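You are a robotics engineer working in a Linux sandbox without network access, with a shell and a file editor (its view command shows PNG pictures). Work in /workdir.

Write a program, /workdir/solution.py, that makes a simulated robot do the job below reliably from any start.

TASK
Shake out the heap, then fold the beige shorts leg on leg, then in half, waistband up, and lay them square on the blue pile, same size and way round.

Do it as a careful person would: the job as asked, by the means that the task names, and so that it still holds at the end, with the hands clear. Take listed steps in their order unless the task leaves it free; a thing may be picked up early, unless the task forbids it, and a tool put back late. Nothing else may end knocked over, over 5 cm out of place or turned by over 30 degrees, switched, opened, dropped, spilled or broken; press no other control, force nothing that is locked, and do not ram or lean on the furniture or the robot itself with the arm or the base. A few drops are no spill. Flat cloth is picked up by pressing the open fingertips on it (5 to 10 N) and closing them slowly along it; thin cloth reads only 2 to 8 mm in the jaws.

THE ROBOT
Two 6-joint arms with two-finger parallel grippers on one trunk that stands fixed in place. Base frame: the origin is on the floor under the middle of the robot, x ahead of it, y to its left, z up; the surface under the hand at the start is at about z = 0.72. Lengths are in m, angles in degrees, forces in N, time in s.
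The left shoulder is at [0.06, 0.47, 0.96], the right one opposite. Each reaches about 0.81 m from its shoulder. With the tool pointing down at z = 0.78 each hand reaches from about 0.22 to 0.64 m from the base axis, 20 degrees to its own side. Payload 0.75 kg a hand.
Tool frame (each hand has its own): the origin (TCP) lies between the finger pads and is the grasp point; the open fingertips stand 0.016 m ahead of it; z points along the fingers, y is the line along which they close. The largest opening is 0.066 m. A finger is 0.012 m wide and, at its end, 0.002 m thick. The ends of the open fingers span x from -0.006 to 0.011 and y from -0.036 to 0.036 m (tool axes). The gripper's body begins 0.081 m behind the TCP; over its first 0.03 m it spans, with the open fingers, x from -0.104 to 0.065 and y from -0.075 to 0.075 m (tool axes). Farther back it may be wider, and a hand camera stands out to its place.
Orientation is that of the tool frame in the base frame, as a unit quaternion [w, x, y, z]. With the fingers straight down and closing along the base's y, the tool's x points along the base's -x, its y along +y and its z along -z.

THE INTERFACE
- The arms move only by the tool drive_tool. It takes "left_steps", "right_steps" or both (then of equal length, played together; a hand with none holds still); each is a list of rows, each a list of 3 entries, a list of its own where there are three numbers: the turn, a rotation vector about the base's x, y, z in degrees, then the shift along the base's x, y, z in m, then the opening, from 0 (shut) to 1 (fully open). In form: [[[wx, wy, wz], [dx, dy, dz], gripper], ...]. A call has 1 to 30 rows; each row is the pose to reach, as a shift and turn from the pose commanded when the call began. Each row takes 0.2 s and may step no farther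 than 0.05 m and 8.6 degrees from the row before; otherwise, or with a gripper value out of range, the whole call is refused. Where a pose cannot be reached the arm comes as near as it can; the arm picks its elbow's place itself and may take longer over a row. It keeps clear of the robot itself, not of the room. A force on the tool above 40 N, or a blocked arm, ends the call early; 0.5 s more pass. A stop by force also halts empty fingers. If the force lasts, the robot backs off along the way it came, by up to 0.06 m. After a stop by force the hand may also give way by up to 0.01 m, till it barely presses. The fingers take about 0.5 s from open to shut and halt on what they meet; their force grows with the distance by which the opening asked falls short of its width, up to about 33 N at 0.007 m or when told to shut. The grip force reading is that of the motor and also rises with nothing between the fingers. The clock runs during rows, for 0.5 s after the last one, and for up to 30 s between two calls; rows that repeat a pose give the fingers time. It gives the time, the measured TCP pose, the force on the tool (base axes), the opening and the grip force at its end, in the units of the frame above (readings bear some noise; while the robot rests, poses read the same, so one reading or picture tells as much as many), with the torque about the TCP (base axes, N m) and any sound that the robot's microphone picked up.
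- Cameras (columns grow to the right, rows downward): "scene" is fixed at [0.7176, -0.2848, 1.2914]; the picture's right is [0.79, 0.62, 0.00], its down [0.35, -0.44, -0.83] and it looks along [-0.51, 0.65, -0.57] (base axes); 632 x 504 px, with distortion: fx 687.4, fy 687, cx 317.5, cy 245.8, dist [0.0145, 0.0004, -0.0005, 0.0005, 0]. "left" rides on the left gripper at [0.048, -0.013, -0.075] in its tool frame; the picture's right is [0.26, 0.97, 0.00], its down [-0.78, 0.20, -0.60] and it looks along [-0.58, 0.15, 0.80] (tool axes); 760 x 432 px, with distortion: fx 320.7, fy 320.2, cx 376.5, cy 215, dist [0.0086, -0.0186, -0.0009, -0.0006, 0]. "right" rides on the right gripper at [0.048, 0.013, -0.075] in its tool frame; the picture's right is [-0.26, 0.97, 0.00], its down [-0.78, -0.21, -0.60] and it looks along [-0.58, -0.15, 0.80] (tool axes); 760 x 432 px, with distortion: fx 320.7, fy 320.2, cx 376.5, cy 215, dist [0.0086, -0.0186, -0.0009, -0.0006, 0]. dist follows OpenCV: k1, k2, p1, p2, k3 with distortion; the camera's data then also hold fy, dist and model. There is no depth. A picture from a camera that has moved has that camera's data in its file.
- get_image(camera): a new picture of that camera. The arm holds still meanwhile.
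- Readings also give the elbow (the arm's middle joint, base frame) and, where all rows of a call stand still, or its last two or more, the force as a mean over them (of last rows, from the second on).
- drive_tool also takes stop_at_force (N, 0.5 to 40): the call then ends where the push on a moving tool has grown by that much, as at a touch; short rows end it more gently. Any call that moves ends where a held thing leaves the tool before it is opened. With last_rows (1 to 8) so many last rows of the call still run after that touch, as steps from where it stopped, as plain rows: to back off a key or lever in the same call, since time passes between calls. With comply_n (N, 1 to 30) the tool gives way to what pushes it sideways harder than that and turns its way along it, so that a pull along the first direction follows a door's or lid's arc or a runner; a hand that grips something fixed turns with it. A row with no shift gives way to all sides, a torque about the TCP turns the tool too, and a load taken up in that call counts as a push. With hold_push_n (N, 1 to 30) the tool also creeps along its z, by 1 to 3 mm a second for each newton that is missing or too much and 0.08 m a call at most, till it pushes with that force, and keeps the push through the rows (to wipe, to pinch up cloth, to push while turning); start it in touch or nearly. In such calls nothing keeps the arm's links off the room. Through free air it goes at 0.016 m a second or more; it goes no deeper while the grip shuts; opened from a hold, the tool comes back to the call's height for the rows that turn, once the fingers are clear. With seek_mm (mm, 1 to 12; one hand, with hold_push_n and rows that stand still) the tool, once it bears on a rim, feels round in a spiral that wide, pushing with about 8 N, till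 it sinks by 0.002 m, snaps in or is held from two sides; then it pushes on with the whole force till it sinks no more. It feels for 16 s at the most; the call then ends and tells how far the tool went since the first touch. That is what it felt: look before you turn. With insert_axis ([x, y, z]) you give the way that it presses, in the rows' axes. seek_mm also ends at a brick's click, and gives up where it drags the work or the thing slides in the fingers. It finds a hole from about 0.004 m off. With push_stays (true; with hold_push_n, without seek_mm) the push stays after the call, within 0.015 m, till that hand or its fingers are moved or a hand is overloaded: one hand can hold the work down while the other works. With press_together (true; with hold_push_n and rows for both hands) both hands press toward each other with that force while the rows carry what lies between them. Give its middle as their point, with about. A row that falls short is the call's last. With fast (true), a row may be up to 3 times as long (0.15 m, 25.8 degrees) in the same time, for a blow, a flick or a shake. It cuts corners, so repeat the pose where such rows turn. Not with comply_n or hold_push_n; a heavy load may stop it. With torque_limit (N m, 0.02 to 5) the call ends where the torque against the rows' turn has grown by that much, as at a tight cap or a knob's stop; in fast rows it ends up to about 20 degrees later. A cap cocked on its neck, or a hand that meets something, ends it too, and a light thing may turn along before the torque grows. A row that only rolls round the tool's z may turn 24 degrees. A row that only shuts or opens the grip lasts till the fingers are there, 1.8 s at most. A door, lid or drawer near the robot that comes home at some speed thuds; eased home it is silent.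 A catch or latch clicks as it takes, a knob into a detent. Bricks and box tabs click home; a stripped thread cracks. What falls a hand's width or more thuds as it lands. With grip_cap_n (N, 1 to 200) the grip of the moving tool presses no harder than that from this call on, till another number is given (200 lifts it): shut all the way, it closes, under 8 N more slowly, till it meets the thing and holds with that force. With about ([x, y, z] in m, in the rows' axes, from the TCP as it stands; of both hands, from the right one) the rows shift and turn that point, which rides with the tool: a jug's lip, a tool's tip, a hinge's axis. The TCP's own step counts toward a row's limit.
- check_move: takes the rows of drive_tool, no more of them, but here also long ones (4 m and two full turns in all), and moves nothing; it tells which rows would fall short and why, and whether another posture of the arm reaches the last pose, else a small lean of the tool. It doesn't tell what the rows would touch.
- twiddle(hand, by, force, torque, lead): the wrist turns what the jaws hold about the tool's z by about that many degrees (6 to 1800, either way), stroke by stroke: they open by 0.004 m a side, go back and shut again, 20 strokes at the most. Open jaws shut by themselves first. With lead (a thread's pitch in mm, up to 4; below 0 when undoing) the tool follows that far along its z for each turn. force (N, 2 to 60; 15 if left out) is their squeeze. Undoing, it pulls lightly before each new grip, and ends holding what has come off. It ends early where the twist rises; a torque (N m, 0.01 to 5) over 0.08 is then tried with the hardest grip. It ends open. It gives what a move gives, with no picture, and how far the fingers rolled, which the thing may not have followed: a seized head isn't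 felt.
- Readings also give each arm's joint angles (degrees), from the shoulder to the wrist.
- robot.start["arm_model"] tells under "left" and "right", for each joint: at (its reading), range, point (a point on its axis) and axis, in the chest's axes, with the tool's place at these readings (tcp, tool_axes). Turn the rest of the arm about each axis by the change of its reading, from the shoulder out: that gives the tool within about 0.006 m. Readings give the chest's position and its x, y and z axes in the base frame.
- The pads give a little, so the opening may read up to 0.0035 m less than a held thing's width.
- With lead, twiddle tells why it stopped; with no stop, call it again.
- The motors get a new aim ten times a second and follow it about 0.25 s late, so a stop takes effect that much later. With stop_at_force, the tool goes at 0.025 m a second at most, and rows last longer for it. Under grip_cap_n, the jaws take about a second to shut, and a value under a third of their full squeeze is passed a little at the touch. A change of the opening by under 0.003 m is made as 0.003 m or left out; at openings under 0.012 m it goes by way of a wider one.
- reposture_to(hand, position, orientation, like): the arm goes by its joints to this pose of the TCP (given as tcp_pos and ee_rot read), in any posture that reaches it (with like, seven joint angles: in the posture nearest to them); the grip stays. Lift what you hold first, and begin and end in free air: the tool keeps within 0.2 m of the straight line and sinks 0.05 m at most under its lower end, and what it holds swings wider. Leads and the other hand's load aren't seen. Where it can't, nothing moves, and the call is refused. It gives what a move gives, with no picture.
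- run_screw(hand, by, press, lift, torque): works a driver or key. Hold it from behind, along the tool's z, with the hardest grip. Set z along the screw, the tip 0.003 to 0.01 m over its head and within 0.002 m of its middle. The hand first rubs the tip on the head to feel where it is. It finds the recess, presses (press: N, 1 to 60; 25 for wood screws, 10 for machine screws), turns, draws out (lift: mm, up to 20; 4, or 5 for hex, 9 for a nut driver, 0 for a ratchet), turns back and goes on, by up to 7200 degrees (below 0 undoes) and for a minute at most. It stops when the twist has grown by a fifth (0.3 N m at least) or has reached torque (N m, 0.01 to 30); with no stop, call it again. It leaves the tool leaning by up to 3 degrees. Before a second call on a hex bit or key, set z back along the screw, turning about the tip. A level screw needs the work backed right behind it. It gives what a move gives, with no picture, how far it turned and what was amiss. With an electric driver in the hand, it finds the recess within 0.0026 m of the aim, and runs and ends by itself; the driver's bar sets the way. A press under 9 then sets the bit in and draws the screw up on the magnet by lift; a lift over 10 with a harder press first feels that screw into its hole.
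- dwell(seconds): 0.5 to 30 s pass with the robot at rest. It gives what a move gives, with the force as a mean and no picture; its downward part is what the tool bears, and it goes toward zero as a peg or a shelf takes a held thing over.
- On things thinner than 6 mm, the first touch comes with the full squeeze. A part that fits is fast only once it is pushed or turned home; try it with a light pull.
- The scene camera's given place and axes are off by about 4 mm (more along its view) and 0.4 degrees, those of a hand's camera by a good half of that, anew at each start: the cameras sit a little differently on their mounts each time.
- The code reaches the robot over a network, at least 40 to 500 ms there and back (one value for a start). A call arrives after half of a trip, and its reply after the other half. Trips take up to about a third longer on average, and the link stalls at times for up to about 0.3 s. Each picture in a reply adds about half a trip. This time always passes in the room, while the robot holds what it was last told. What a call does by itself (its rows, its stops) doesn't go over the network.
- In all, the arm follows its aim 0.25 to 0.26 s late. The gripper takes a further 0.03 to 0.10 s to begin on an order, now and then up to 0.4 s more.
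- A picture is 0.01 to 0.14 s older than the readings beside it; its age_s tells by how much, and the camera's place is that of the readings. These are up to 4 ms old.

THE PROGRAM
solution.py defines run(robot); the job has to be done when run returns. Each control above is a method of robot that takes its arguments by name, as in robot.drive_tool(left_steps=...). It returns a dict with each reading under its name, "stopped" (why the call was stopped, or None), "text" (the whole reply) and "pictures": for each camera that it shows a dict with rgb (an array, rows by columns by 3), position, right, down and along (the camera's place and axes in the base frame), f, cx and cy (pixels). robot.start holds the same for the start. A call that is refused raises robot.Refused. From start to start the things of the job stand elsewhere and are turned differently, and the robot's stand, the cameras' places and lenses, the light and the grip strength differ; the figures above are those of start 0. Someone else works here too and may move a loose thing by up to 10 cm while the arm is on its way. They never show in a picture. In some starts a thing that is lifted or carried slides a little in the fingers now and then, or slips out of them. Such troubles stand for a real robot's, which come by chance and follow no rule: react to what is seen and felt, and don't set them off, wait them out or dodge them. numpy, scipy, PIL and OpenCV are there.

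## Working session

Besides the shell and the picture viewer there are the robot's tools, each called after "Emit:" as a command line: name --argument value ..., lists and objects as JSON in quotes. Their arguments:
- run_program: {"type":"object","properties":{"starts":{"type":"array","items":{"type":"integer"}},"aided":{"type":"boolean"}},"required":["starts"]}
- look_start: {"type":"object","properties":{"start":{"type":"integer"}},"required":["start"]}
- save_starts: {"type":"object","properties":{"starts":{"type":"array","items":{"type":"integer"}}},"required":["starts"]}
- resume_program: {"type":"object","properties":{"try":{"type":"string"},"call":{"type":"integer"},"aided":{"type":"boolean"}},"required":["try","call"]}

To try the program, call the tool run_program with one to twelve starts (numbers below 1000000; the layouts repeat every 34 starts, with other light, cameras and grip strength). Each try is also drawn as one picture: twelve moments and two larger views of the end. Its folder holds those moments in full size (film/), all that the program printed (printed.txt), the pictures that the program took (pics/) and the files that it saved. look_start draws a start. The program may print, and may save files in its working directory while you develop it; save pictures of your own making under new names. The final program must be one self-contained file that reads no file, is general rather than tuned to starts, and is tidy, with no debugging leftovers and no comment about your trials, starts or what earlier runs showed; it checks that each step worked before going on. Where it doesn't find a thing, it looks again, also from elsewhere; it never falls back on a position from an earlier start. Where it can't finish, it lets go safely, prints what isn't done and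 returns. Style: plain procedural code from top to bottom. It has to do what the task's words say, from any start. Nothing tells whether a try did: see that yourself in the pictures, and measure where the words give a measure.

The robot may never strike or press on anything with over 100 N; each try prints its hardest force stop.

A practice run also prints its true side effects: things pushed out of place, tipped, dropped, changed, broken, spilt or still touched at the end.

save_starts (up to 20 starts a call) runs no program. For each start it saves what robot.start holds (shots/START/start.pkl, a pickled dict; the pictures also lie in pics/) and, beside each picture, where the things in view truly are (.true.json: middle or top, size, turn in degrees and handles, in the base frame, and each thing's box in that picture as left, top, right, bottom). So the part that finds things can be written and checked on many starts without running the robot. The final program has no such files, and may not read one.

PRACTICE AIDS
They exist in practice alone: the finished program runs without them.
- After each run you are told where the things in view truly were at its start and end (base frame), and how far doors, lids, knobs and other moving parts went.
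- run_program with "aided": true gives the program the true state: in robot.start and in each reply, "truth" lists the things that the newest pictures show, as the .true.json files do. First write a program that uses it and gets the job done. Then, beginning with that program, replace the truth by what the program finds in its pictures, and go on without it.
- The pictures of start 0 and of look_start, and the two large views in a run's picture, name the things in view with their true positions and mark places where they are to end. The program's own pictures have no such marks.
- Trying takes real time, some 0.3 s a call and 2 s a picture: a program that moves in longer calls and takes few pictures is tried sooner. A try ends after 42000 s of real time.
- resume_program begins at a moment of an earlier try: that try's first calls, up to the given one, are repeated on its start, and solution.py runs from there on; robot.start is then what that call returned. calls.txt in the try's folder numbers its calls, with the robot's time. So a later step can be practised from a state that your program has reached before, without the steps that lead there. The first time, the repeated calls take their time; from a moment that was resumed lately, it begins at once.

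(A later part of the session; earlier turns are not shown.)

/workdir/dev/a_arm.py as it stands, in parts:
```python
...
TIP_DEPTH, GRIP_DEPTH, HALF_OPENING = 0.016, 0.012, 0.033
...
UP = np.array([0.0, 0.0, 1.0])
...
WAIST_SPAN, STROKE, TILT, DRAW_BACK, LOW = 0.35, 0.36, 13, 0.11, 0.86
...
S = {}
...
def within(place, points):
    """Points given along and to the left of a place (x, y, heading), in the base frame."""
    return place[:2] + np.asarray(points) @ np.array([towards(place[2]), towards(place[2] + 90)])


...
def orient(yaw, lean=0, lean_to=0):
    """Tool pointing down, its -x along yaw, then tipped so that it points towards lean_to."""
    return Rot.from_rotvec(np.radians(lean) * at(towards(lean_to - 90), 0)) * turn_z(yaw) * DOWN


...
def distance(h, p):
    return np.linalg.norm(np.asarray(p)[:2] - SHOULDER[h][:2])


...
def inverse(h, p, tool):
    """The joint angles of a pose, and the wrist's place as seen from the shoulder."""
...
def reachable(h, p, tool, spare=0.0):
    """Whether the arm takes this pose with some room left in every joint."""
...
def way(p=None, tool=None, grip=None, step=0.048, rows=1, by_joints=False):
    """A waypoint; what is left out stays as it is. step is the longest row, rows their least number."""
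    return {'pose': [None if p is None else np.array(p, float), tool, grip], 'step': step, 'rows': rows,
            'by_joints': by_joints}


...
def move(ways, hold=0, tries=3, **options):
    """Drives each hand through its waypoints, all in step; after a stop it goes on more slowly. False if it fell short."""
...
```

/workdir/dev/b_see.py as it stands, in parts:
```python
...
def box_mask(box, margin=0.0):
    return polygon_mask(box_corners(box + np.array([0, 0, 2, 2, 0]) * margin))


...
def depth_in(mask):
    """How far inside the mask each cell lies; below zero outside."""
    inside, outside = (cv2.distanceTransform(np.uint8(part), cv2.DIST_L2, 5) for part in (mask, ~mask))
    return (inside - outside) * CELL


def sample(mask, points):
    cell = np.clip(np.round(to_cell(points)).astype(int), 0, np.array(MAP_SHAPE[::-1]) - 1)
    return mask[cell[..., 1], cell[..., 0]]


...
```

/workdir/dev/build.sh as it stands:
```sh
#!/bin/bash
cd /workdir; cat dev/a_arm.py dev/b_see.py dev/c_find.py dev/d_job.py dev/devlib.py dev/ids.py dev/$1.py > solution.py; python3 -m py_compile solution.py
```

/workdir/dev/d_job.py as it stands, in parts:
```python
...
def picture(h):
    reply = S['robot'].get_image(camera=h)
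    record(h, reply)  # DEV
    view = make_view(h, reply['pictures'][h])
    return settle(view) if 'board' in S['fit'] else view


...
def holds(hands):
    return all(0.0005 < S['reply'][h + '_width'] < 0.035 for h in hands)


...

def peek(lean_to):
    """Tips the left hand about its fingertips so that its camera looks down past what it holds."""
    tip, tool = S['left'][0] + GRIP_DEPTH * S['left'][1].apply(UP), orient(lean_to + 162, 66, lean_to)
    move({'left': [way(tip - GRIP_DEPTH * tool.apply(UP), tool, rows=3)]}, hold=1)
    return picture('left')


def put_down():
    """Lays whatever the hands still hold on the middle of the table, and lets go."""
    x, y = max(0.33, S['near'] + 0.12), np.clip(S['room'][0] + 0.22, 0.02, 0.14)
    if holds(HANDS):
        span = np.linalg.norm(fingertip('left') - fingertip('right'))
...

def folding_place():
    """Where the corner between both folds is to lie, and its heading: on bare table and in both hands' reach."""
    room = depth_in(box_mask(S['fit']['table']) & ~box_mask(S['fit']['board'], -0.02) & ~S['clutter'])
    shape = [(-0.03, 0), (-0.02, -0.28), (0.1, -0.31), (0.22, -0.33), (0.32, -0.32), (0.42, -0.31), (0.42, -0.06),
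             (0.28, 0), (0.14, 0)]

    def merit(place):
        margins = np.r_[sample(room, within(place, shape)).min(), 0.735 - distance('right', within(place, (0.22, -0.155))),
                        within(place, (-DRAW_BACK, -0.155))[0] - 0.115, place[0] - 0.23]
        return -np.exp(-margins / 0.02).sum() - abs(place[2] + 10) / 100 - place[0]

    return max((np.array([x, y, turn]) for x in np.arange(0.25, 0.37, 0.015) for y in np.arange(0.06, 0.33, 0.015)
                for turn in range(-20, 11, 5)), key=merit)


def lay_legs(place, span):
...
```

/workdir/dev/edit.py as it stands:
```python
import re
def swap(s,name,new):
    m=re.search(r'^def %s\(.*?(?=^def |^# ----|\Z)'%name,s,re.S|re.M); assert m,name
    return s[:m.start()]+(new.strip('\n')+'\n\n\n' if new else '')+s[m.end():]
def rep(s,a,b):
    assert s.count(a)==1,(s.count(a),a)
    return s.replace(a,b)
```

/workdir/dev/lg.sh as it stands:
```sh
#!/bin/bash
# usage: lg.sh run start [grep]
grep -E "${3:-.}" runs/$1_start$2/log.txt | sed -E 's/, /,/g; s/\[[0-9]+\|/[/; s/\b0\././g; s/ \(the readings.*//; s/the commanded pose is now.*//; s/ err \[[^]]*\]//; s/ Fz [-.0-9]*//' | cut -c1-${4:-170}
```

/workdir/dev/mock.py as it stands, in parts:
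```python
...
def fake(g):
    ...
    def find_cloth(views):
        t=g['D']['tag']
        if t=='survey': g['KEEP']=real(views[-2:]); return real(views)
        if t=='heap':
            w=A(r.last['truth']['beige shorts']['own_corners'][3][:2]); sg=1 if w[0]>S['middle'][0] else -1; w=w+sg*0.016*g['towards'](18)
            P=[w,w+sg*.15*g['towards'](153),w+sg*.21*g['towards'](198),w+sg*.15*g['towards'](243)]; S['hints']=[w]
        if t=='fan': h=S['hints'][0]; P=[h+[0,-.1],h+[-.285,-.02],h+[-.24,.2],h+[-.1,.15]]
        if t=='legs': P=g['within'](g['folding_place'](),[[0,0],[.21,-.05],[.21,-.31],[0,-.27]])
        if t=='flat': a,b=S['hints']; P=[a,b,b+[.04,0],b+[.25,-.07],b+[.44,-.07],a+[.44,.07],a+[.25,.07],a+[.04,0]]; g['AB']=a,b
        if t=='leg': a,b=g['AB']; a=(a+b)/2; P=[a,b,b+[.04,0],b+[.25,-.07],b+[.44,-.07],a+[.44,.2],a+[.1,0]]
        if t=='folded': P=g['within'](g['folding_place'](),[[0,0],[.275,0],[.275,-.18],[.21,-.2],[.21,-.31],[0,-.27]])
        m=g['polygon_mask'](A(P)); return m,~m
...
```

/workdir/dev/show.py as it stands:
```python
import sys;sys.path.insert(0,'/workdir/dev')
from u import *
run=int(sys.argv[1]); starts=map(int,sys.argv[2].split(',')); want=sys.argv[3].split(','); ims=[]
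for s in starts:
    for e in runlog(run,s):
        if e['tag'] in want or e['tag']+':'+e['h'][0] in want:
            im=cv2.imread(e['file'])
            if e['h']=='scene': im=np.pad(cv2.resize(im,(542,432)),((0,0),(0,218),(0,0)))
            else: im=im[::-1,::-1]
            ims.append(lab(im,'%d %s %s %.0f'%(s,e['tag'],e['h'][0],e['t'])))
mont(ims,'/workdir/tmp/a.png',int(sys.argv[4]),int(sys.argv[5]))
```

View /workdir/tmp/a.png

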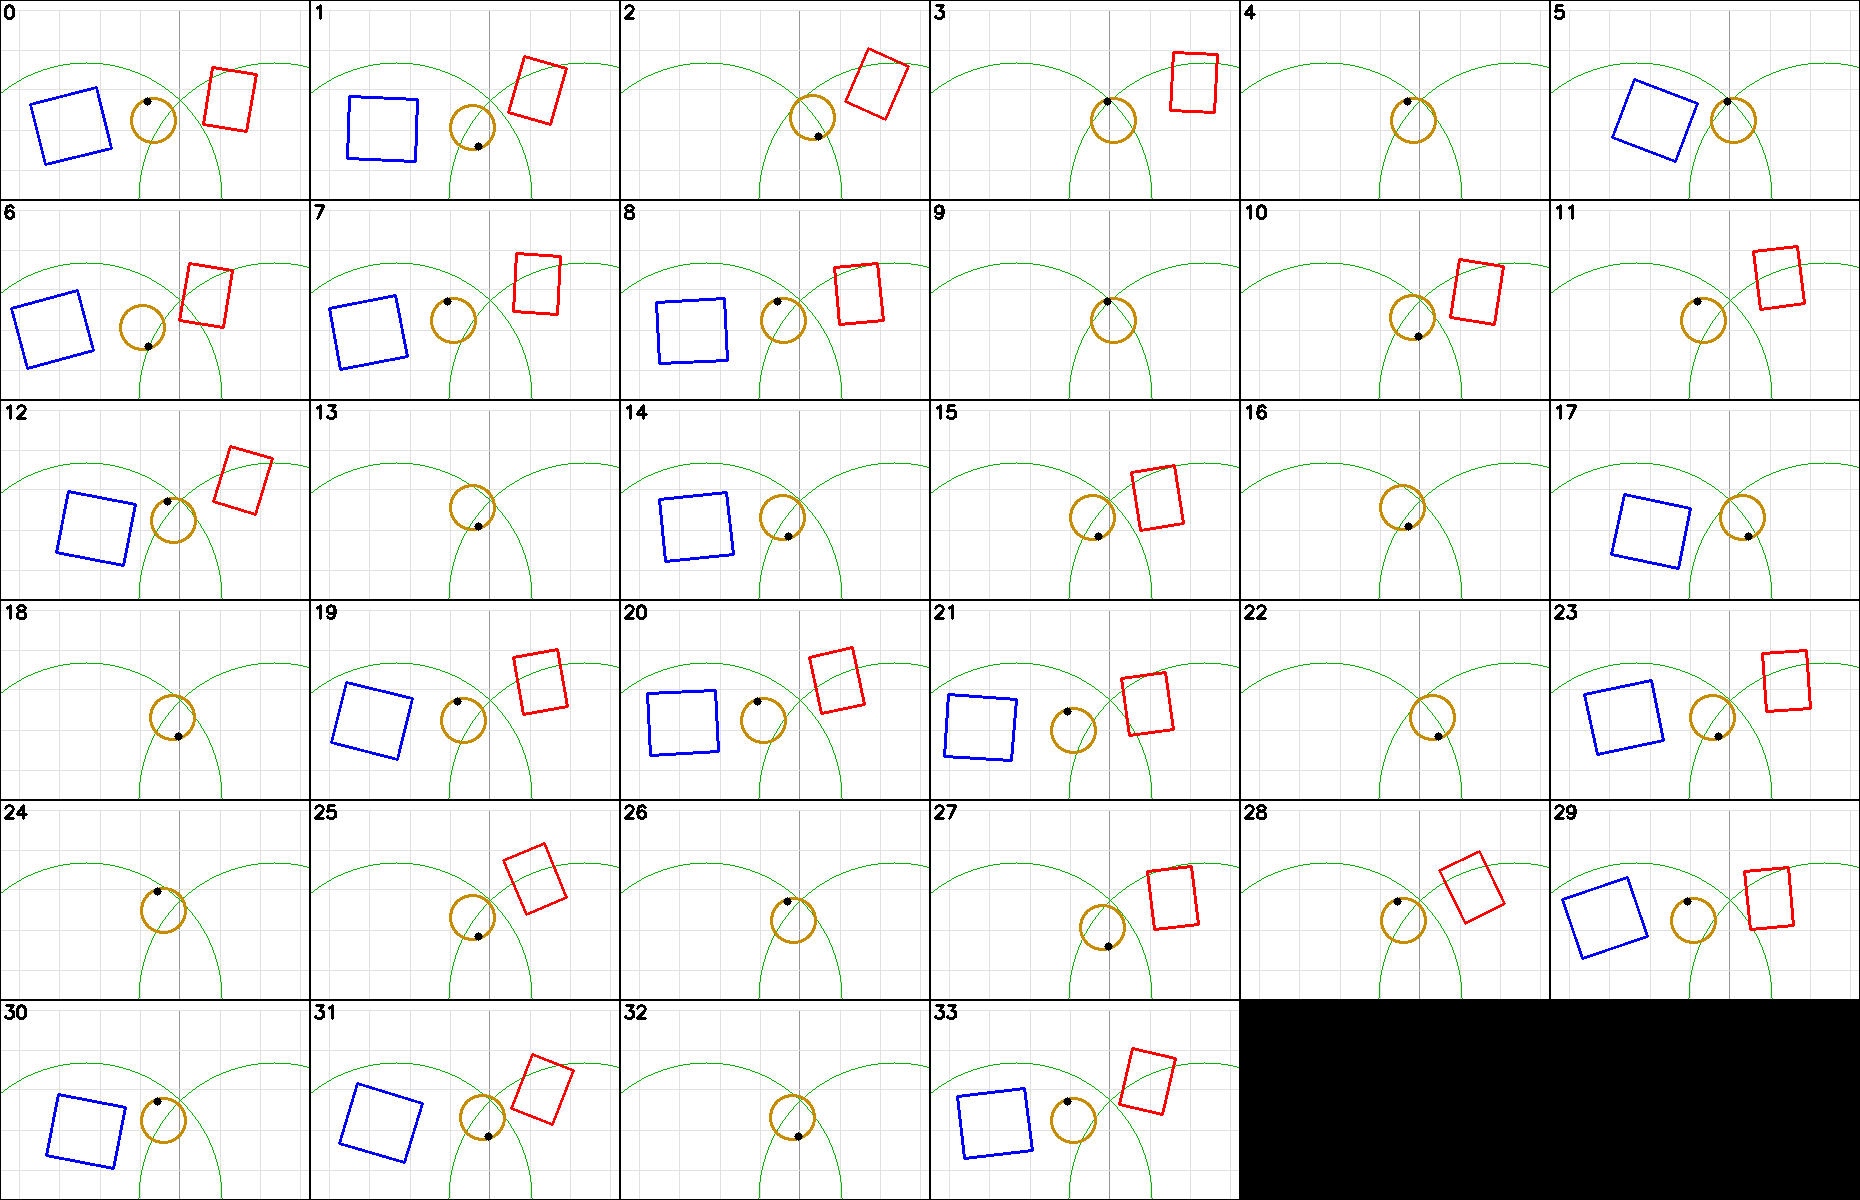

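```bash
cd /workdir/dev; python3 - <<'E'
from edit import *
s=open('d_job.py').read()
s=swap(s,'peek','''
def peek(lean_to):
    """Tips the left hand about its fingertips so that its camera looks down past what it holds."""
    tip = S['left'][0] + GRIP_DEPTH * S['left'][1].apply(UP)
    for twist in range(162, 100, -6):
        tool = orient(lean_to + twist, 66, lean_to)
        if reachable('left', tip - GRIP_DEPTH * tool.apply(UP), tool) and inverse('left', tip, tool)[0][5] < 0:
            break
    move({'left': [way(tip - GRIP_DEPTH * tool.apply(UP), tool, rows=3)]}, hold=1)
    return picture('left')
''')
s=swap(s,'folding_place','''
def folding_place():
    """Where the corner between both folds is to lie, and its heading: on bare table and in both hands' reach."""
    blocked = np.maximum.accumulate(S['clutter'][::-1])[::-1] | box_mask(S['fit']['board'], -0.02)
    room = depth_in(box_mask(S['fit']['table']) & ~blocked)
    folded, flung = [(-0.03, 0), (-0.02, -0.28), (0.1, -0.3), (0.22, -0.32), (0.28, 0), (0.14, 0)], [(0.4, -0.27), (0.4, -0.06)]

    def merit(place):
        margins = np.r_[sample(room, within(place, folded + flung)).min(), 0.735 - distance('right', within(place, (0.22, -0.155))),
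                        within(place, (-DRAW_BACK, -0.155))[0] - 0.115, place[0] - 0.23]
        return -np.exp(-margins / 0.02).sum() - abs(place[2] + 10) / 100 - place[0] - place[1] / 2

    return max((np.array([x, y, turn]) for x in np.arange(0.25, 0.37, 0.015) for y in np.arange(0.06, 0.35, 0.015)
                for turn in range(-20, 16, 5)), key=merit)
''')
open('d_job.py','w').write(s)
E
./build.sh e15; cd ..; python3 dev/mock.py 0 6 21 5 | cut -c1-170 | head -60
```

```text
[2|59.2] fling [0.31, 0.148, 0.0] 0.28 0.3
[3|107.5] fling [0.185, 0.192, -23.0] 0.41 0.3
[3|117.2] fling [0.185, 0.192, -29.0] 0.41 0.3
[3|127.3] fling [0.185, 0.192, -23.0] 0.41 0.3
[3|137.3] place [0.305, 0.273, -9.133]
[3|149.9] tow [0.419, 0.094, -9.633] [0.408, 0.543, 13.536] [np.float64(0.005)] [0.338, 0.233]
[4|184.2] stacked [0.01, -0.013, -3.538] 0.023
[4|184.2] tow [0.418, 0.531, 9.998] [0.408, 0.543, 13.536] [np.float64(0.007), np.float64(0.019), np.float64(0.019)] [0.295, 0.634]
[4|208.1] stacked [0.012, -0.019, -5.112] 0.034
[2|60.0] fling [0.31, 0.2, 0.0] 0.23 0.3
[3|107.9] fling [0.14, 0.237, -18.0] 0.41 0.3
[3|118.0] fling [0.14, 0.237, -23.0] 0.41 0.3
[3|128.1] fling [0.14, 0.237, -29.0] 0.41 0.3
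[3|138.1] place [0.26, 0.318, -8.927]
[3|150.9] tow [0.374, 0.139, -9.427] [0.404, 0.634, 11.739] [np.float64(0.0)] [0.292, 0.277]
[4|185.8] stacked [0.011, -0.012, -3.259] 0.022
[4|185.8] tow [0.415, 0.622, 8.479] [0.404, 0.634, 11.739] [np.float64(0.006), np.float64(0.019), np.float64(0.019)] [0.294, 0.728]
[4|209.5] stacked [0.013, -0.017, -4.806] 0.032
[2|59.6] fling [0.31, 0.2, 0.0] 0.23 0.35
[3|107.9] fling [0.17, 0.222, -23.0] 0.41 0.37
[3|137.7] place [0.291, 0.302, -9.098]
[3|150.5] tow [0.404, 0.124, -10.098] [0.402, 0.651, -3.27] [np.float64(0.0)] [0.323, 0.262]
[4|184.8] stacked [0.011, -0.012, -3.215] 0.021
[4|184.8] tow [0.413, 0.639, -6.485] [0.402, 0.651, -3.27] [np.float64(0.002), np.float64(0.019), np.float64(0.019)] [0.323, 0.772]
[4|209.3] stacked [0.012, -0.012, -4.056] 0.023
[2|59.6] fling [0.31, 0.04, 0.0] 0.35 0.37
[3|105.5] fling [0.2, 0.057, -29.0] 0.33 0.34
[3|115.4] fling [0.2, 0.057, -18.0] 0.38 0.37
[3|125.5] fling [0.2, 0.057, -23.0] 0.36 0.37
[3|135.3] place [0.32, 0.138, -8.927]
[3|147.5] tow [0.433, -0.04, -10.427] [0.44, 0.372, -21.251] [np.float64(0.0)] [0.353, 0.098]
[4|180.4] stacked [0.012, -0.011, -3.235] 0.024
[4|180.4] tow [0.452, 0.361, -24.486] [0.44, 0.372, -21.251] [np.float64(0.004), np.float64(0.017), np.float64(0.019)] [0.407, 0.514]
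[4|203.9] stacked [0.018, -0.014, -3.863] 0.032
   compute 2.1 heap
Not done: the folded shorts lie 3 cm off the pile.
0 time 209 end
   compute 2.2 heap
Not done: the folded shorts lie 3 cm off the pile.
6 time 210 end
   compute 2.2 heap
21 t 137.7 legs unreach left [0.508 0.255 0.766] [-25.55616971  33.12723424 112.4754958   71.55766733  -0.18263727
 177.55814901]
21 time 210 end
   compute 2.2 heap
5 t 131.6 legs unreach left [0.255 0.134 0.989] [-56.74745625 -16.40845245 141.93861407  52.26916827  -7.86294642
 174.44616923]
Not done: the folded shorts lie 3 cm off the pile.
5 time 205 end
```

Emit:
run_program --starts '[0,1,6,8,12,14,10,21,3,5,17,27]' --aided true

```text
start 0: the program ran to its end; ended at 226 s after 155 calls; force stops 0; side effects: none; picture: runs/019_start0/film.png
truly, at the start (base frame, m): beige shorts middle [0.449, 0.131, 0.753], its own corners (two of the hem, then the upper outer ends) [[0.403, 0.141, 0.721], [0.412, 0.012, 0.721], [0.517, 0.013, 0.726], [0.542, 0.161, 0.722]], the middle of its top edge [0.469, 0.055, 0.721], 18% lying open; folded blue shorts middle [0.417, 0.541, 0.752], turned -74.0 degrees; folded blue shorts middle [0.42, 0.548, 0.736], turned -77.0 degrees; pile board middle [0.419, 0.547, 0.724], turned -76.0 degrees; work basket middle [0.552, -0.249, 0.765], turned -9.0 degrees
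truly, at the end (base frame, m): beige shorts middle [0.392, 0.537, 0.77], its own corners (two of the hem, then the upper outer ends) [[0.527, 0.503, 0.745], [0.509, 0.515, 0.745], [0.533, 0.482, 0.773], [0.547, 0.515, 0.751]], the middle of its top edge [0.496, 0.651, 0.775], 28% lying open; work basket middle [0.552, -0.249, 0.765], turned -9.0 degrees
Not done: the folded shorts lie 3 cm off the pile.

start 1: the program ran to its end; ended at 263 s after 171 calls; force stops 3, the hardest at 40 N; side effects: none; picture: runs/019_start1/film.png
truly, at the start (base frame, m): beige shorts middle [0.411, 0.089, 0.753], its own corners (two of the hem, then the upper outer ends) [[0.457, 0.079, 0.721], [0.448, 0.209, 0.721], [0.343, 0.207, 0.726], [0.318, 0.059, 0.722]], the middle of its top edge [0.391, 0.165, 0.721], 18% lying open; folded blue shorts middle [0.401, 0.532, 0.752], turned -90.0 degrees; work basket middle [0.597, -0.237, 0.765], turned -16.0 degrees; folded blue shorts middle [0.407, 0.538, 0.736], turned -93.0 degrees; pile board middle [0.405, 0.537, 0.724], turned -92.0 degrees
truly, at the end (base frame, m): beige shorts middle [0.394, 0.54, 0.771], its own corners (two of the hem, then the upper outer ends) [[0.487, 0.381, 0.769], [0.512, 0.431, 0.759], [0.491, 0.475, 0.792], [0.519, 0.477, 0.78]], the middle of its top edge [0.51, 0.63, 0.778], 30% lying open; work basket middle [0.597, -0.237, 0.765], turned -16.0 degrees

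start 6: the program ran to its end; ended at 155 s after 78 calls; force stops 0; side effects: none; picture: runs/019_start6/film.png
truly, at the start (base frame, m): beige shorts middle [0.411, 0.189, 0.753], its own corners (two of the hem, then the upper outer ends) [[0.457, 0.179, 0.721], [0.448, 0.309, 0.721], [0.343, 0.307, 0.726], [0.318, 0.159, 0.722]], the middle of its top edge [0.391, 0.265, 0.721], 18% lying open; work basket middle [0.573, -0.131, 0.765], turned -9.0 degrees; folded blue shorts middle [0.401, 0.631, 0.752], turned -74.0 degrees; pile board middle [0.403, 0.637, 0.724], turned -75.0 degrees; folded blue shorts middle [0.404, 0.638, 0.736], turned -76.0 degrees
truly, at the end (base frame, m): beige shorts middle [0.415, 0.205, 0.733], its own corners (two of the hem, then the upper outer ends) [[0.672, 0.421, 0.724], [0.558, 0.057, 0.736], [0.208, 0.101, 0.741], [0.265, 0.384, 0.735]], the middle of its top edge [0.297, 0.226, 0.724], 60% lying open
Not done: dev stop.

start 8: the program ran to its end; ended at 252 s after 170 calls; force stops 1, the hardest at 42 N; side effects: none; picture: runs/019_start8/film.png
truly, at the start (base frame, m): beige shorts middle [0.449, 0.081, 0.753], its own corners (two of the hem, then the upper outer ends) [[0.403, 0.091, 0.721], [0.412, -0.039, 0.721], [0.517, -0.037, 0.726], [0.542, 0.111, 0.722]], the middle of its top edge [0.469, 0.005, 0.721], 18% lying open; folded blue shorts middle [0.391, 0.533, 0.752], turned -85.0 degrees; folded blue shorts middle [0.396, 0.54, 0.736], turned -88.0 degrees; pile board middle [0.394, 0.539, 0.724], turned -87.0 degrees; work basket middle [0.58, -0.293, 0.765], turned 5.0 degrees
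truly, at the end (base frame, m): beige shorts middle [0.363, 0.548, 0.771], its own corners (two of the hem, then the upper outer ends) [[0.47, 0.42, 0.763], [0.454, 0.562, 0.762], [0.487, 0.521, 0.786], [0.543, 0.519, 0.755]], the middle of its top edge [0.47, 0.664, 0.78], 32% lying open; work basket middle [0.58, -0.293, 0.765], turned 5.0 degrees
Not done: the folded shorts differ from the size of the pile by 4 cm.

start 12: the program ran to its end; ended at 176 s after 107 calls; force stops 4, the hardest at 48 N; side effects: none; picture: runs/019_start12/film.png
truly, at the start (base frame, m): beige shorts middle [0.449, 0.031, 0.753], its own corners (two of the hem, then the upper outer ends) [[0.403, 0.041, 0.721], [0.412, -0.088, 0.721], [0.517, -0.087, 0.726], [0.542, 0.061, 0.722]], the middle of its top edge [0.469, -0.045, 0.721], 18% lying open; folded blue shorts middle [0.403, 0.417, 0.752], turned -100.0 degrees; work basket middle [0.649, -0.315, 0.765], turned -17.0 degrees; folded blue shorts middle [0.41, 0.422, 0.736], turned -103.0 degrees; pile board middle [0.408, 0.421, 0.724], turned -101.0 degrees
truly, at the end (base frame, m): beige shorts middle [0.407, 0.038, 0.739], its own corners (two of the hem, then the upper outer ends) [[0.538, 0.13, 0.722], [0.536, -0.188, 0.738], [0.315, -0.131, 0.721], [0.303, 0.206, 0.723]], the middle of its top edge [0.288, 0.017, 0.721], 37% lying open; folded blue shorts middle [0.414, 0.424, 0.752], turned -100.0 degrees; pile board middle [0.411, 0.418, 0.724], turned -102.0 degrees; folded blue shorts middle [0.416, 0.421, 0.736], turned -103.0 degrees; work basket middle [0.649, -0.315, 0.765], turned -17.0 degrees
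Not done: dev stop.

start 14: the program ran to its end; ended at 246 s after 153 calls; force stops 1, the hardest at 40 N; side effects: none; picture: runs/019_start14/film.png
truly, at the start (base frame, m): beige shorts middle [0.461, 0.089, 0.753], its own corners (two of the hem, then the upper outer ends) [[0.507, 0.079, 0.721], [0.498, 0.209, 0.721], [0.393, 0.207, 0.726], [0.368, 0.059, 0.722]], the middle of its top edge [0.441, 0.165, 0.721], 18% lying open; folded blue shorts middle [0.412, 0.513, 0.752], turned -83.0 degrees; folded blue shorts middle [0.416, 0.519, 0.736], turned -86.0 degrees; pile board middle [0.415, 0.518, 0.724], turned -84.0 degrees
truly, at the end (base frame, m): beige shorts middle [0.39, 0.524, 0.772], its own corners (two of the hem, then the upper outer ends) [[0.469, 0.512, 0.765], [0.467, 0.536, 0.761], [0.518, 0.509, 0.797], [0.564, 0.55, 0.752]], the middle of its top edge [0.489, 0.631, 0.773], 27% lying open; folded blue shorts middle [0.41, 0.514, 0.752], turned -83.0 degrees
Not done: the folded shorts lie 5 cm off the pile.

start 10: the program ran to its end; ended at 101 s after 72 calls; force stops 1, the hardest at 40 N; side effects: none; picture: runs/019_start10/film.png
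truly, at the start (base frame, m): beige shorts middle [0.461, 0.039, 0.753], its own corners (two of the hem, then the upper outer ends) [[0.507, 0.029, 0.721], [0.498, 0.159, 0.721], [0.393, 0.157, 0.726], [0.368, 0.009, 0.722]], the middle of its top edge [0.441, 0.115, 0.721], 18% lying open; work basket middle [0.59, -0.285, 0.765], turned -9.0 degrees; folded blue shorts middle [0.421, 0.46, 0.752], turned -89.0 degrees
truly, at the end (base frame, m): beige shorts middle [0.511, 0.109, 0.726], its own corners (two of the hem, then the upper outer ends) [[0.752, 0.198, 0.746], [0.739, -0.141, 0.736], [0.27, -0.049, 0.725], [0.292, 0.27, 0.741]], the middle of its top edge [0.302, 0.091, 0.725], 75% lying open
Not done: dev stop.

start 21: the program ran to its end; ended at 110 s after 55 calls; force stops 0; side effects: none; picture: runs/019_start21/film.png
truly, at the start (base frame, m): beige shorts middle [0.399, 0.181, 0.753], its own corners (two of the hem, then the upper outer ends) [[0.353, 0.191, 0.721], [0.362, 0.062, 0.721], [0.467, 0.063, 0.726], [0.492, 0.211, 0.722]], the middle of its top edge [0.419, 0.105, 0.721], 18% lying open; work basket middle [0.529, -0.188, 0.765], turned 8.0 degrees; folded blue shorts middle [0.408, 0.644, 0.752], turned -92.0 degrees; folded blue shorts middle [0.414, 0.649, 0.736], turned -95.0 degrees; pile board middle [0.412, 0.649, 0.724], turned -94.0 degrees
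truly, at the end (base frame, m): beige shorts middle [0.469, 0.075, 0.743], its own corners (two of the hem, then the upper outer ends) [[0.477, -0.083, 0.743], [0.417, 0.205, 0.725], [0.409, 0.128, 0.725], [0.456, 0.259, 0.723]], the middle of its top edge [0.475, 0.154, 0.725], 25% lying open
Not done: dev stop.

start 3: the program ran to its end; ended at 180 s after 95 calls; force stops 0; side effects: none; picture: runs/019_start3/film.png
truly, at the start (base frame, m): beige shorts middle [0.449, -0.019, 0.753], its own corners (two of the hem, then the upper outer ends) [[0.403, -0.009, 0.721], [0.412, -0.139, 0.721], [0.517, -0.137, 0.726], [0.542, 0.011, 0.722]], the middle of its top edge [0.469, -0.095, 0.721], 18% lying open; work basket middle [0.638, -0.421, 0.765], turned -3.0 degrees; folded blue shorts middle [0.458, 0.425, 0.752], turned -75.0 degrees
truly, at the end (base frame, m): beige shorts middle [0.471, -0.046, 0.743], its own corners (two of the hem, then the upper outer ends) [[0.526, -0.086, 0.722], [0.632, -0.141, 0.726], [0.487, -0.144, 0.752], [0.392, 0.127, 0.722]], the middle of its top edge [0.412, -0.038, 0.77], 31% lying open; folded blue shorts middle [0.458, 0.425, 0.752], turned -75.0 degrees; pile board middle [0.46, 0.431, 0.724], turned -76.0 degrees; folded blue shorts middle [0.461, 0.432, 0.736], turned -77.0 degrees
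Not done: dev stop.

start 5: the program ran to its end; ended at 177 s after 95 calls; force stops 0; side effects: none; picture: runs/019_start5/film.png
truly, at the start (base frame, m): beige shorts middle [0.449, -0.019, 0.753], its own corners (two of the hem, then the upper outer ends) [[0.403, -0.009, 0.721], [0.412, -0.139, 0.721], [0.517, -0.137, 0.726], [0.542, 0.011, 0.722]], the middle of its top edge [0.469, -0.095, 0.721], 18% lying open; folded blue shorts middle [0.441, 0.371, 0.752], turned -110.0 degrees; pile board middle [0.447, 0.375, 0.724], turned -111.0 degrees; folded blue shorts middle [0.449, 0.375, 0.736], turned -112.0 degrees
truly, at the end (base frame, m): beige shorts middle [0.462, 0.012, 0.749], its own corners (two of the hem, then the upper outer ends) [[0.487, -0.077, 0.742], [0.539, 0.041, 0.721], [0.49, -0.049, 0.784], [0.427, 0.12, 0.734]], the middle of its top edge [0.491, -0.031, 0.793], 20% lying open; folded blue shorts middle [0.442, 0.371, 0.752], turned -110.0 degrees; pile board middle [0.447, 0.375, 0.724], turned -111.0 degrees; folded blue shorts middle [0.449, 0.375, 0.736], turned -112.0 degrees; work basket middle [0.616, -0.398, 0.765], turned -3.0 degrees
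Not done: dev stop.

start 17: the program ran to its end; ended at 102 s after 55 calls; force stops 0; side effects: none; picture: runs/019_start17/film.png
truly, at the start (base frame, m): beige shorts middle [0.461, -0.061, 0.753], its own corners (two of the hem, then the upper outer ends) [[0.507, -0.071, 0.721], [0.498, 0.059, 0.721], [0.393, 0.057, 0.726], [0.368, -0.091, 0.722]], the middle of its top edge [0.441, 0.015, 0.721], 18% lying open; folded blue shorts middle [0.387, 0.389, 0.752], turned -101.0 degrees; folded blue shorts middle [0.393, 0.394, 0.736], turned -103.0 degrees; pile board middle [0.392, 0.394, 0.724], turned -102.0 degrees
truly, at the end (base frame, m): beige shorts middle [0.478, -0.073, 0.741], its own corners (two of the hem, then the upper outer ends) [[0.451, -0.267, 0.726], [0.509, 0.045, 0.721], [0.407, -0.08, 0.733], [0.43, 0.143, 0.727]], the middle of its top edge [0.48, 0.011, 0.729], 25% lying open; folded blue shorts middle [0.387, 0.389, 0.752], turned -101.0 degrees; pile board middle [0.392, 0.394, 0.724], turned -102.0 degrees
Not done: dev stop.

start 27: the program ran to its end; ended at 253 s after 165 calls; force stops 0; side effects: none; picture: runs/019_start27/film.png
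truly, at the start (base frame, m): beige shorts middle [0.411, 0.039, 0.753], its own corners (two of the hem, then the upper outer ends) [[0.457, 0.029, 0.721], [0.448, 0.159, 0.721], [0.343, 0.157, 0.726], [0.318, 0.009, 0.722]], the middle of its top edge [0.391, 0.115, 0.721], 18% lying open; work basket middle [0.56, -0.316, 0.765], turned 7.0 degrees
truly, at the end (base frame, m): beige shorts middle [0.361, 0.572, 0.774], its own corners (two of the hem, then the upper outer ends) [[0.344, 0.363, 0.745], [0.456, 0.464, 0.764], [0.444, 0.537, 0.809], [0.503, 0.508, 0.769]], the middle of its top edge [0.489, 0.678, 0.785], 30% lying open; work basket middle [0.56, -0.316, 0.765], turned 7.0 degrees
Not done: the folded shorts differ from the size of the pile by 4 cm.
```

```bash
cd /workdir/dev; cat t_top.py; python3 t_top.py 19 0,1,8,14,27 folded,end 0.25,0.25 6 310
```

```text
from t_base import *
run=int(sys.argv[1]); want=sys.argv[3].split(','); box=list(map(float,sys.argv[4].split(','))); ims=[]
for s in map(int,sys.argv[2].split(',')):
    L=runlog(run,s); S['fit']=pickle.load(open(f'/workdir/runs/{run:03d}_start{s}/state.pkl','rb'))['fit']; groups=[]; last=None
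    for e in L:
        if e['tag'] in want and e['h']!='scene':
            if e['tag']!=last: groups.append([])
            groups[-1].append(e)
        last=e['tag']
    for g in groups:
        W=[settle(V(e)) for e in g]; z=0.77 if g[0]['tag'] in('end','pile','check') else 0.726; im=rgbmap(W,z); t=g[-1]['truth'].get('beige shorts'); c=np.array(t['centre'][:2])
        if z>.75: c=np.array(g[-1]['truth']['pile board']['centre'][:2])
        for i,p in enumerate(t['own_corners']): cv2.circle(im,cp(p),4,[(255,255,0),(0,255,255),(255,0,0),(255,0,255)][i],1)
        ims.append(lab(cv2.resize(pic(np.pad(im,((0,200),(0,200),(0,0))),max(c[0]-box[0],.08),max(c[0]-box[0],.08)+2*box[0],c[1]-box[1],c[1]+box[1]),(int(box[1]*2000),int(box[0]*2000))),'%d %s %.0f'%(s,g[0]['tag'],g[0]['t'])))
mont(ims,'/workdir/tmp/a.png',int(sys.argv[5]),int(sys.argv[6]))
```

View /workdir/tmp/a.png

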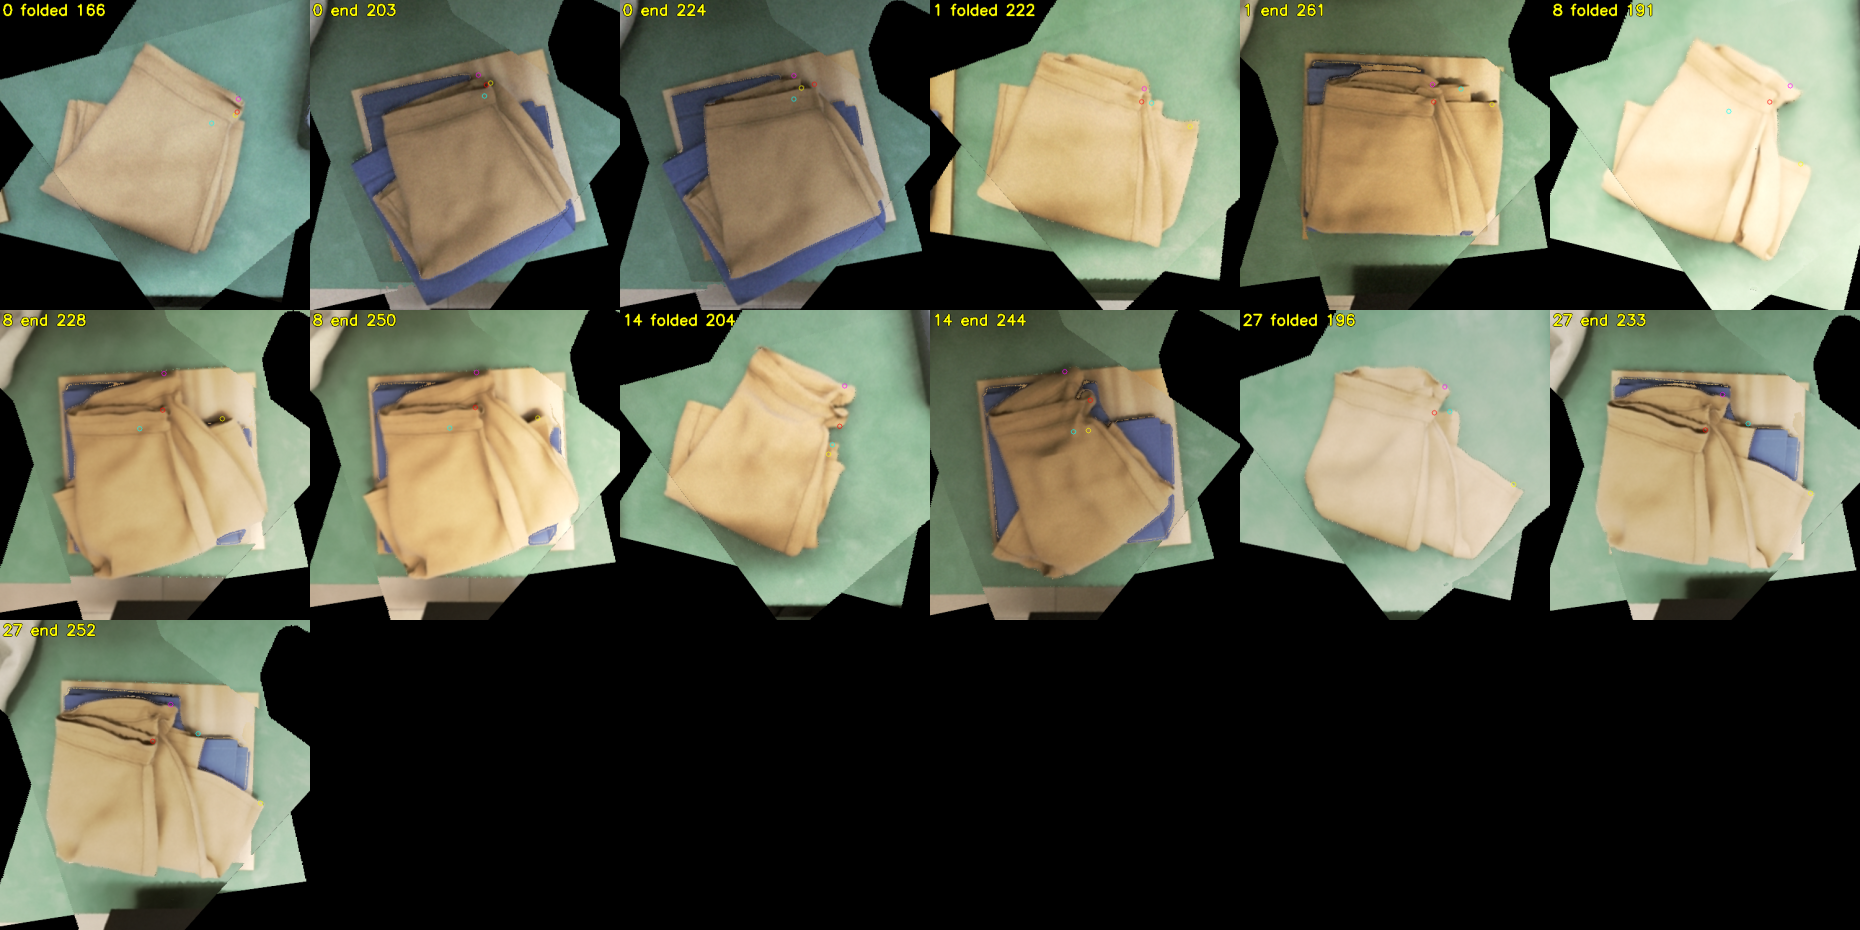

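```bash
cd /workdir; for s in 0 1 8 14 27; do echo == $s; dev/lg.sh 019 $s "start|\] legs|TRUTH (z|leg|folded)|\] place|folded|STOP|over|\] flat" 200; done
```

```text
== 0
[.0] start 0 {'STROKE': .3,'LAYS': [{'TILT': 13,'LOW': 1.0},{'TILT': 19,'LOW': .86},{'TILT': 13,'LOW': .86}],'LIFT': .022}
[67.4] flat [.296,.31] [.276,-.024] .335 .848
[92.6] flat [.255,.337] [.275,-.032] .369 .919
[113.0]   TRUTH leg [[.559,.349,.744],[.751,-.053,.724],[.288,-.035,.723],[.295,-.026,.736]] neck [.258,.135,.728] top .76 open .59  
[133.1]   TRUTH z [[.448,-.024,.725],[.438,.013,.721],[.138,.111,.937],[.148,.115,.947]] neck [.205,.262,.982] top .999 open .34  
[134.9] legs 13 1.0 [.295,.27,-10.0] turn -21.27 short -.023 H [[.202,-.263],[.185,-.228]]
[143.6]   TRUTH z [[.452,-.034,.722],[.446,.006,.721],[.131,.118,.92],[.143,.121,.931]] neck [.208,.259,.983] top .999 open .35  
[145.1] legs 19 .86 [.295,.27,-10.0] turn -9.938 short -.031 H [[.207,-.272],[.195,-.234]]
[153.7]   TRUTH z [[.468,-.024,.722],[.459,.014,.721],[.138,.112,.92],[.149,.119,.934]] neck [.204,.265,.974] top .991 open .35  
[155.4] legs 13 .86 [.295,.27,-10.0] turn -16.323 short -.024 H [[.219,-.26],[.204,-.223]]
[159.1] over left [.516,.138,.754] r [-.7,.5,-.4] w 3.1 g 11.8
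[159.1] over right [.464,-.007,.755] r [.1,-.4,.1] w 6.5 g 14.6
[159.1] place [.33,.234,-22.0]
[167.0]   TRUTH folded [[.475,-.022,.722],[.462,.016,.721],[.48,-.025,.756],[.501,-.027,.734]] neck [.566,.121,.739] top .764 open .29  [[.26,.029,.73],[.497,-.034,.733],[.585,.121,.742],[.356,.279,.7
[170.9] pile [.411,.542,.278,.308,14.517] {'name': 'folded blue shorts','centre': [.417,.541,.752],'size': [.317,.278,.016],'yaw': -74.0,'tilt': 0,'foot_top_z': [.744,.76]}
[170.9] folded [.426,.113,-24.5] oversize [.012,-.008] gap .014 A [-.004,.08]
== 1
[.0] start 1 {'STROKE': .37,'LAYS': [{'TILT': 19,'LOW': .86},{'TILT': 8,'LOW': .86},{'TILT': 13,'LOW': .86}],'LIFT': .022}
[49.6] STOPPED stopped in row 6 (right hand): the force on the tool passed its limit at 40 N
[71.8] flat [.285,.308] [.263,-.01] .319 .811
[96.9] flat [.269,.347] [.236,-.011] .36 .875
[103.6] STOPPED stopped in row 6 (left hand): the force on the tool passed its limit at 40 N
[124.5] flat [.284,.342] [.279,-.003] .345 .91
[149.0] flat [.269,.34] [.257,-.024] .365 .943
[169.4]   TRUTH leg [[.51,.339,.737],[.705,-.06,.741],[.234,-.023,.722],[.259,-.015,.757]] neck [.241,.149,.726] top .767 open .55  
[175.3] STOPPED None row 3 (row 3: the arm would meet the robot's body; short by .004 m and 1.0 degrees) [2,3]
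[190.1]   TRUTH z [[.415,-.028,.734],[.442,-.005,.722],[.129,.15,.94],[.144,.148,.946]] neck [.204,.282,.979] top .991 open .3  
[191.7] legs 19 .86 [.31,.27,-15.0] turn -2.05 short -.004 H [[.179,-.261],[.199,-.231]]
[200.1]   TRUTH z [[.442,-.017,.732],[.48,.033,.723],[.139,.139,.937],[.155,.137,.944]] neck [.196,.286,.962] top .978 open .4  
[201.7] legs 8 .86 [.31,.27,-15.0] turn 5.901 short -.011 H [[.199,-.245],[.225,-.185]]
[210.2]   TRUTH z [[.436,-.018,.731],[.477,.042,.722],[.133,.143,.936],[.149,.141,.943]] neck [.202,.283,.967] top .984 open .39  
[211.8] legs 13 .86 [.31,.27,-15.0] turn 1.514 short -.007 H [[.194,-.246],[.219,-.177]]
[215.5] over left [.512,.206,.756] r [-1.1,.2,-.1] w 3.8 g 12.9
[215.5] over right [.482,.076,.754] r [-.6,-.5,-.1] w 5.2 g 13.7
[215.5] place [.316,.272,-13.486]
[223.7]   TRUTH folded [[.44,-.018,.731],[.478,.044,.722],[.48,.06,.753],[.501,.056,.736]] neck [.533,.205,.741] top .754 open .31  [[.243,.038,.733],[.438,-.023,.743],[.505,.293,.722],[.329,.316,.746
[227.3] pile [.409,.532,.279,.31,-1.169] {'name': 'folded blue shorts','centre': [.401,.532,.752],'size': [.317,.278,.016],'yaw': -90.0,'tilt': 0,'foot_top_z': [.744,.76]}
[227.3] folded [.41,.141,-11.986] oversize [-.004,.019] gap .01 A [-.02,.055]
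[234.0] STOPPED stopped in row 5 (left hand): the force on the tool passed its limit at 40 N
== 8
[.0] start 8 {'STROKE': .37,'LAYS': [{'TILT': 13,'LOW': .86},{'TILT': 13,'LOW': 1.0},{'TILT': 13,'LOW': .86}],'LIFT': .04}
[67.9] flat [.292,.259] [.277,-.069] .329 .793
[92.2] flat [.279,.283] [.27,-.07] .353 .877
[116.8] flat [.283,.272] [.288,-.083] .355 .97
[137.1]   TRUTH leg [[.441,.294,.727],[.758,-.146,.743],[.287,-.072,.727],[.31,-.082,.755]] neck [.283,.082,.732] top .762 open .6  
[158.1]   TRUTH z [[.41,-.092,.724],[.501,.016,.722],[.178,.099,.934],[.175,.076,.951]] neck [.231,.232,.974] top .997 open .36  
[159.9] legs 13 .86 [.325,.225,-10.0] turn -21.364 short -.037 H [[.139,-.296],[.209,-.175]]
[167.9]   TRUTH z [[.388,-.097,.727],[.487,.015,.722],[.179,.099,.949],[.176,.077,.968]] neck [.232,.231,.976] top 1.0 open .34  
[170.0] legs 13 1.0 [.325,.225,-10.0] turn -25.545 short -.031 H [[.118,-.306],[.196,-.179]]
[178.6]   TRUTH z [[.415,-.08,.726],[.504,.026,.722],[.178,.1,.933],[.176,.08,.954]] neck [.233,.228,.974] top .998 open .35  
[180.6] legs 13 .86 [.325,.225,-10.0] turn -23.3 short -.032 H [[.141,-.285],[.211,-.165]]
[184.4] over left [.553,.09,.754] r [-.5,.8,.0] w 3.8 g 14.5
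[184.4] over right [.503,-.038,.757] r [.2,-.6,-.2] w 5.7 g 15.1
[184.4] place [.366,.186,-22.0]
[192.4]   TRUTH folded [[.425,-.085,.725],[.51,.031,.721],[.525,-.035,.757],[.551,-.068,.726]] neck [.601,.084,.742] top .773 open .31  [[.27,-.024,.73],[.541,-.082,.733],[.621,.084,.737],[.38,.229,.7
[196.2] pile [.391,.531,.278,.309,3.545] {'name': 'folded blue shorts','centre': [.391,.533,.752],'size': [.317,.278,.016],'yaw': -85.0,'tilt': 0,'foot_top_z': [.744,.76]}
[196.2] folded [.442,.047,-37.0] oversize [.039,.029] gap .013 A [.014,.104]
[233.9] STOPPED stopped in row 6 (left hand): the force on the tool passed its limit at 42 N
== 14
[.0] start 14 {'STROKE': .37,'LAYS': [{'TILT': 19,'LOW': .86},{'TILT': 8,'LOW': .86},{'TILT': 19,'LOW': .86}],'LIFT': .022}
[74.2] flat [.276,.296] [.29,-.039] .335 .813
[100.2] flat [.277,.326] [.27,-.019] .346 .896
[106.7] STOPPED stopped in row 5 (left hand): the force on the tool passed its limit at 40 N
[128.1] flat [.267,.328] [.263,-.026] .354 .862
[149.1]   TRUTH leg [[.581,.278,.739],[.621,-.125,.74],[.247,-.008,.723],[.264,.012,.768]] neck [.265,.106,.725] top .778 open .49  
[170.2]   TRUTH z [[.441,.041,.724],[.397,-.044,.727],[.146,.131,.915],[.158,.129,.96]] neck [.201,.242,.971] top 1.0 open .29  
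[180.9]   TRUTH z [[.462,.075,.725],[.437,-.012,.722],[.16,.118,.923],[.17,.129,.97]] neck [.195,.247,.959] top .987 open .3  
[182.6] legs 8 .86 [.31,.255,-10.0] turn .899 short .123 H [[.181,-.151],[.17,-.241]]
[191.4]   TRUTH z [[.434,.0,.732],[.449,-.006,.722],[.147,.127,.916],[.163,.133,.963]] neck [.205,.24,.968] top .998 open .3  
[193.2] legs 19 .86 [.31,.255,-10.0] turn -16.609 short -.032 H [[.164,-.229],[.181,-.232]]
[197.6] over left [.536,.121,.755] r [-1.1,.6,-.0] w 3.2 g 12.8
[197.6] over right [.487,-.009,.756] r [-.1,-.6,-.4] w 4.9 g 13.2
[197.6] place [.351,.216,-22.0]
[205.8]   TRUTH folded [[.435,.001,.73],[.45,-.005,.722],[.48,-.017,.757],[.545,-.025,.722]] neck [.56,.084,.735] top .772 open .27  [[.28,.016,.742],[.531,-.046,.732],[.592,.094,.741],[.365,.256,.736
[209.7] pile [.412,.521,.277,.307,6.17] {'name': 'folded blue shorts','centre': [.411,.513,.752],'size': [.317,.278,.016],'yaw': -83.0,'tilt': 0,'foot_top_z': [.744,.76]}
[209.7] folded [.443,.095,-36.0] oversize [.04,-.004] gap .017 A [.013,.109]
== 27
[.0] start 27 {'STROKE': .37,'LAYS': [{'TILT': 13,'LOW': .86},{'TILT': 13,'LOW': 1.0},{'TILT': 19,'LOW': .86}],'LIFT': .04}
[52.5] STOPPED stopped in row 5 (right hand): the held thing left the tool; 
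[70.7] flat [.29,.24] [.28,-.081] .321 .8
[94.9] flat [.243,.274] [.276,-.097] .373 .845
[120.0] flat [.273,.277] [.275,-.094] .372 .933
[140.6]   TRUTH leg [[.454,.29,.732],[.722,-.171,.724],[.258,-.081,.724],[.274,-.068,.768]] neck [.261,.081,.73] top .778 open .61  
[162.1]   TRUTH z [[.412,-.088,.721],[.518,-.004,.725],[.165,.077,.923],[.177,.064,.948]] neck [.235,.208,.976] top .99 open .32  
[164.0] legs 13 .86 [.325,.21,-10.0] turn -13.179 short -.015 H [[.133,-.277],[.223,-.179]]
[172.9]   TRUTH z [[.395,-.098,.722],[.507,.006,.722],[.163,.077,.934],[.176,.065,.961]] neck [.232,.208,.978] top .991 open .32  
[183.8]   TRUTH z [[.397,-.118,.721],[.512,-.017,.722],[.158,.088,.914],[.17,.073,.939]] neck [.24,.201,.986] top .998 open .33  
[189.5] over left [.529,.157,.755] r [-.6,-.3,-.2] w 4.2 g 11.7
[189.5] over right [.51,.013,.755] r [-.2,-.1,-.1] w 4.8 g 13.6
[189.5] place [.325,.21,-10.0]
[197.4]   TRUTH folded [[.393,-.118,.721],[.511,-.015,.722],[.509,.01,.759],[.551,-.007,.73]] neck [.564,.156,.746] top .77 open .29  [[.277,-.054,.73],[.383,-.132,.735],[.573,.154,.731],[.396,.212,.7
[200.9] pile [.383,.535,.278,.311,-1.621] {'name': 'folded blue shorts','centre': [.385,.529,.752],'size': [.317,.278,.016],'yaw': -91.0,'tilt': 0,'foot_top_z': [.744,.76]}
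[200.9] folded [.431,.036,-10.5] oversize [.015,.039] gap .011 A [-.01,.023]
```

```bash
cd /workdir; python3 dev/show.py 19 0,1,8,14,27 z,legs 6 315
```

```text
(no output)
```

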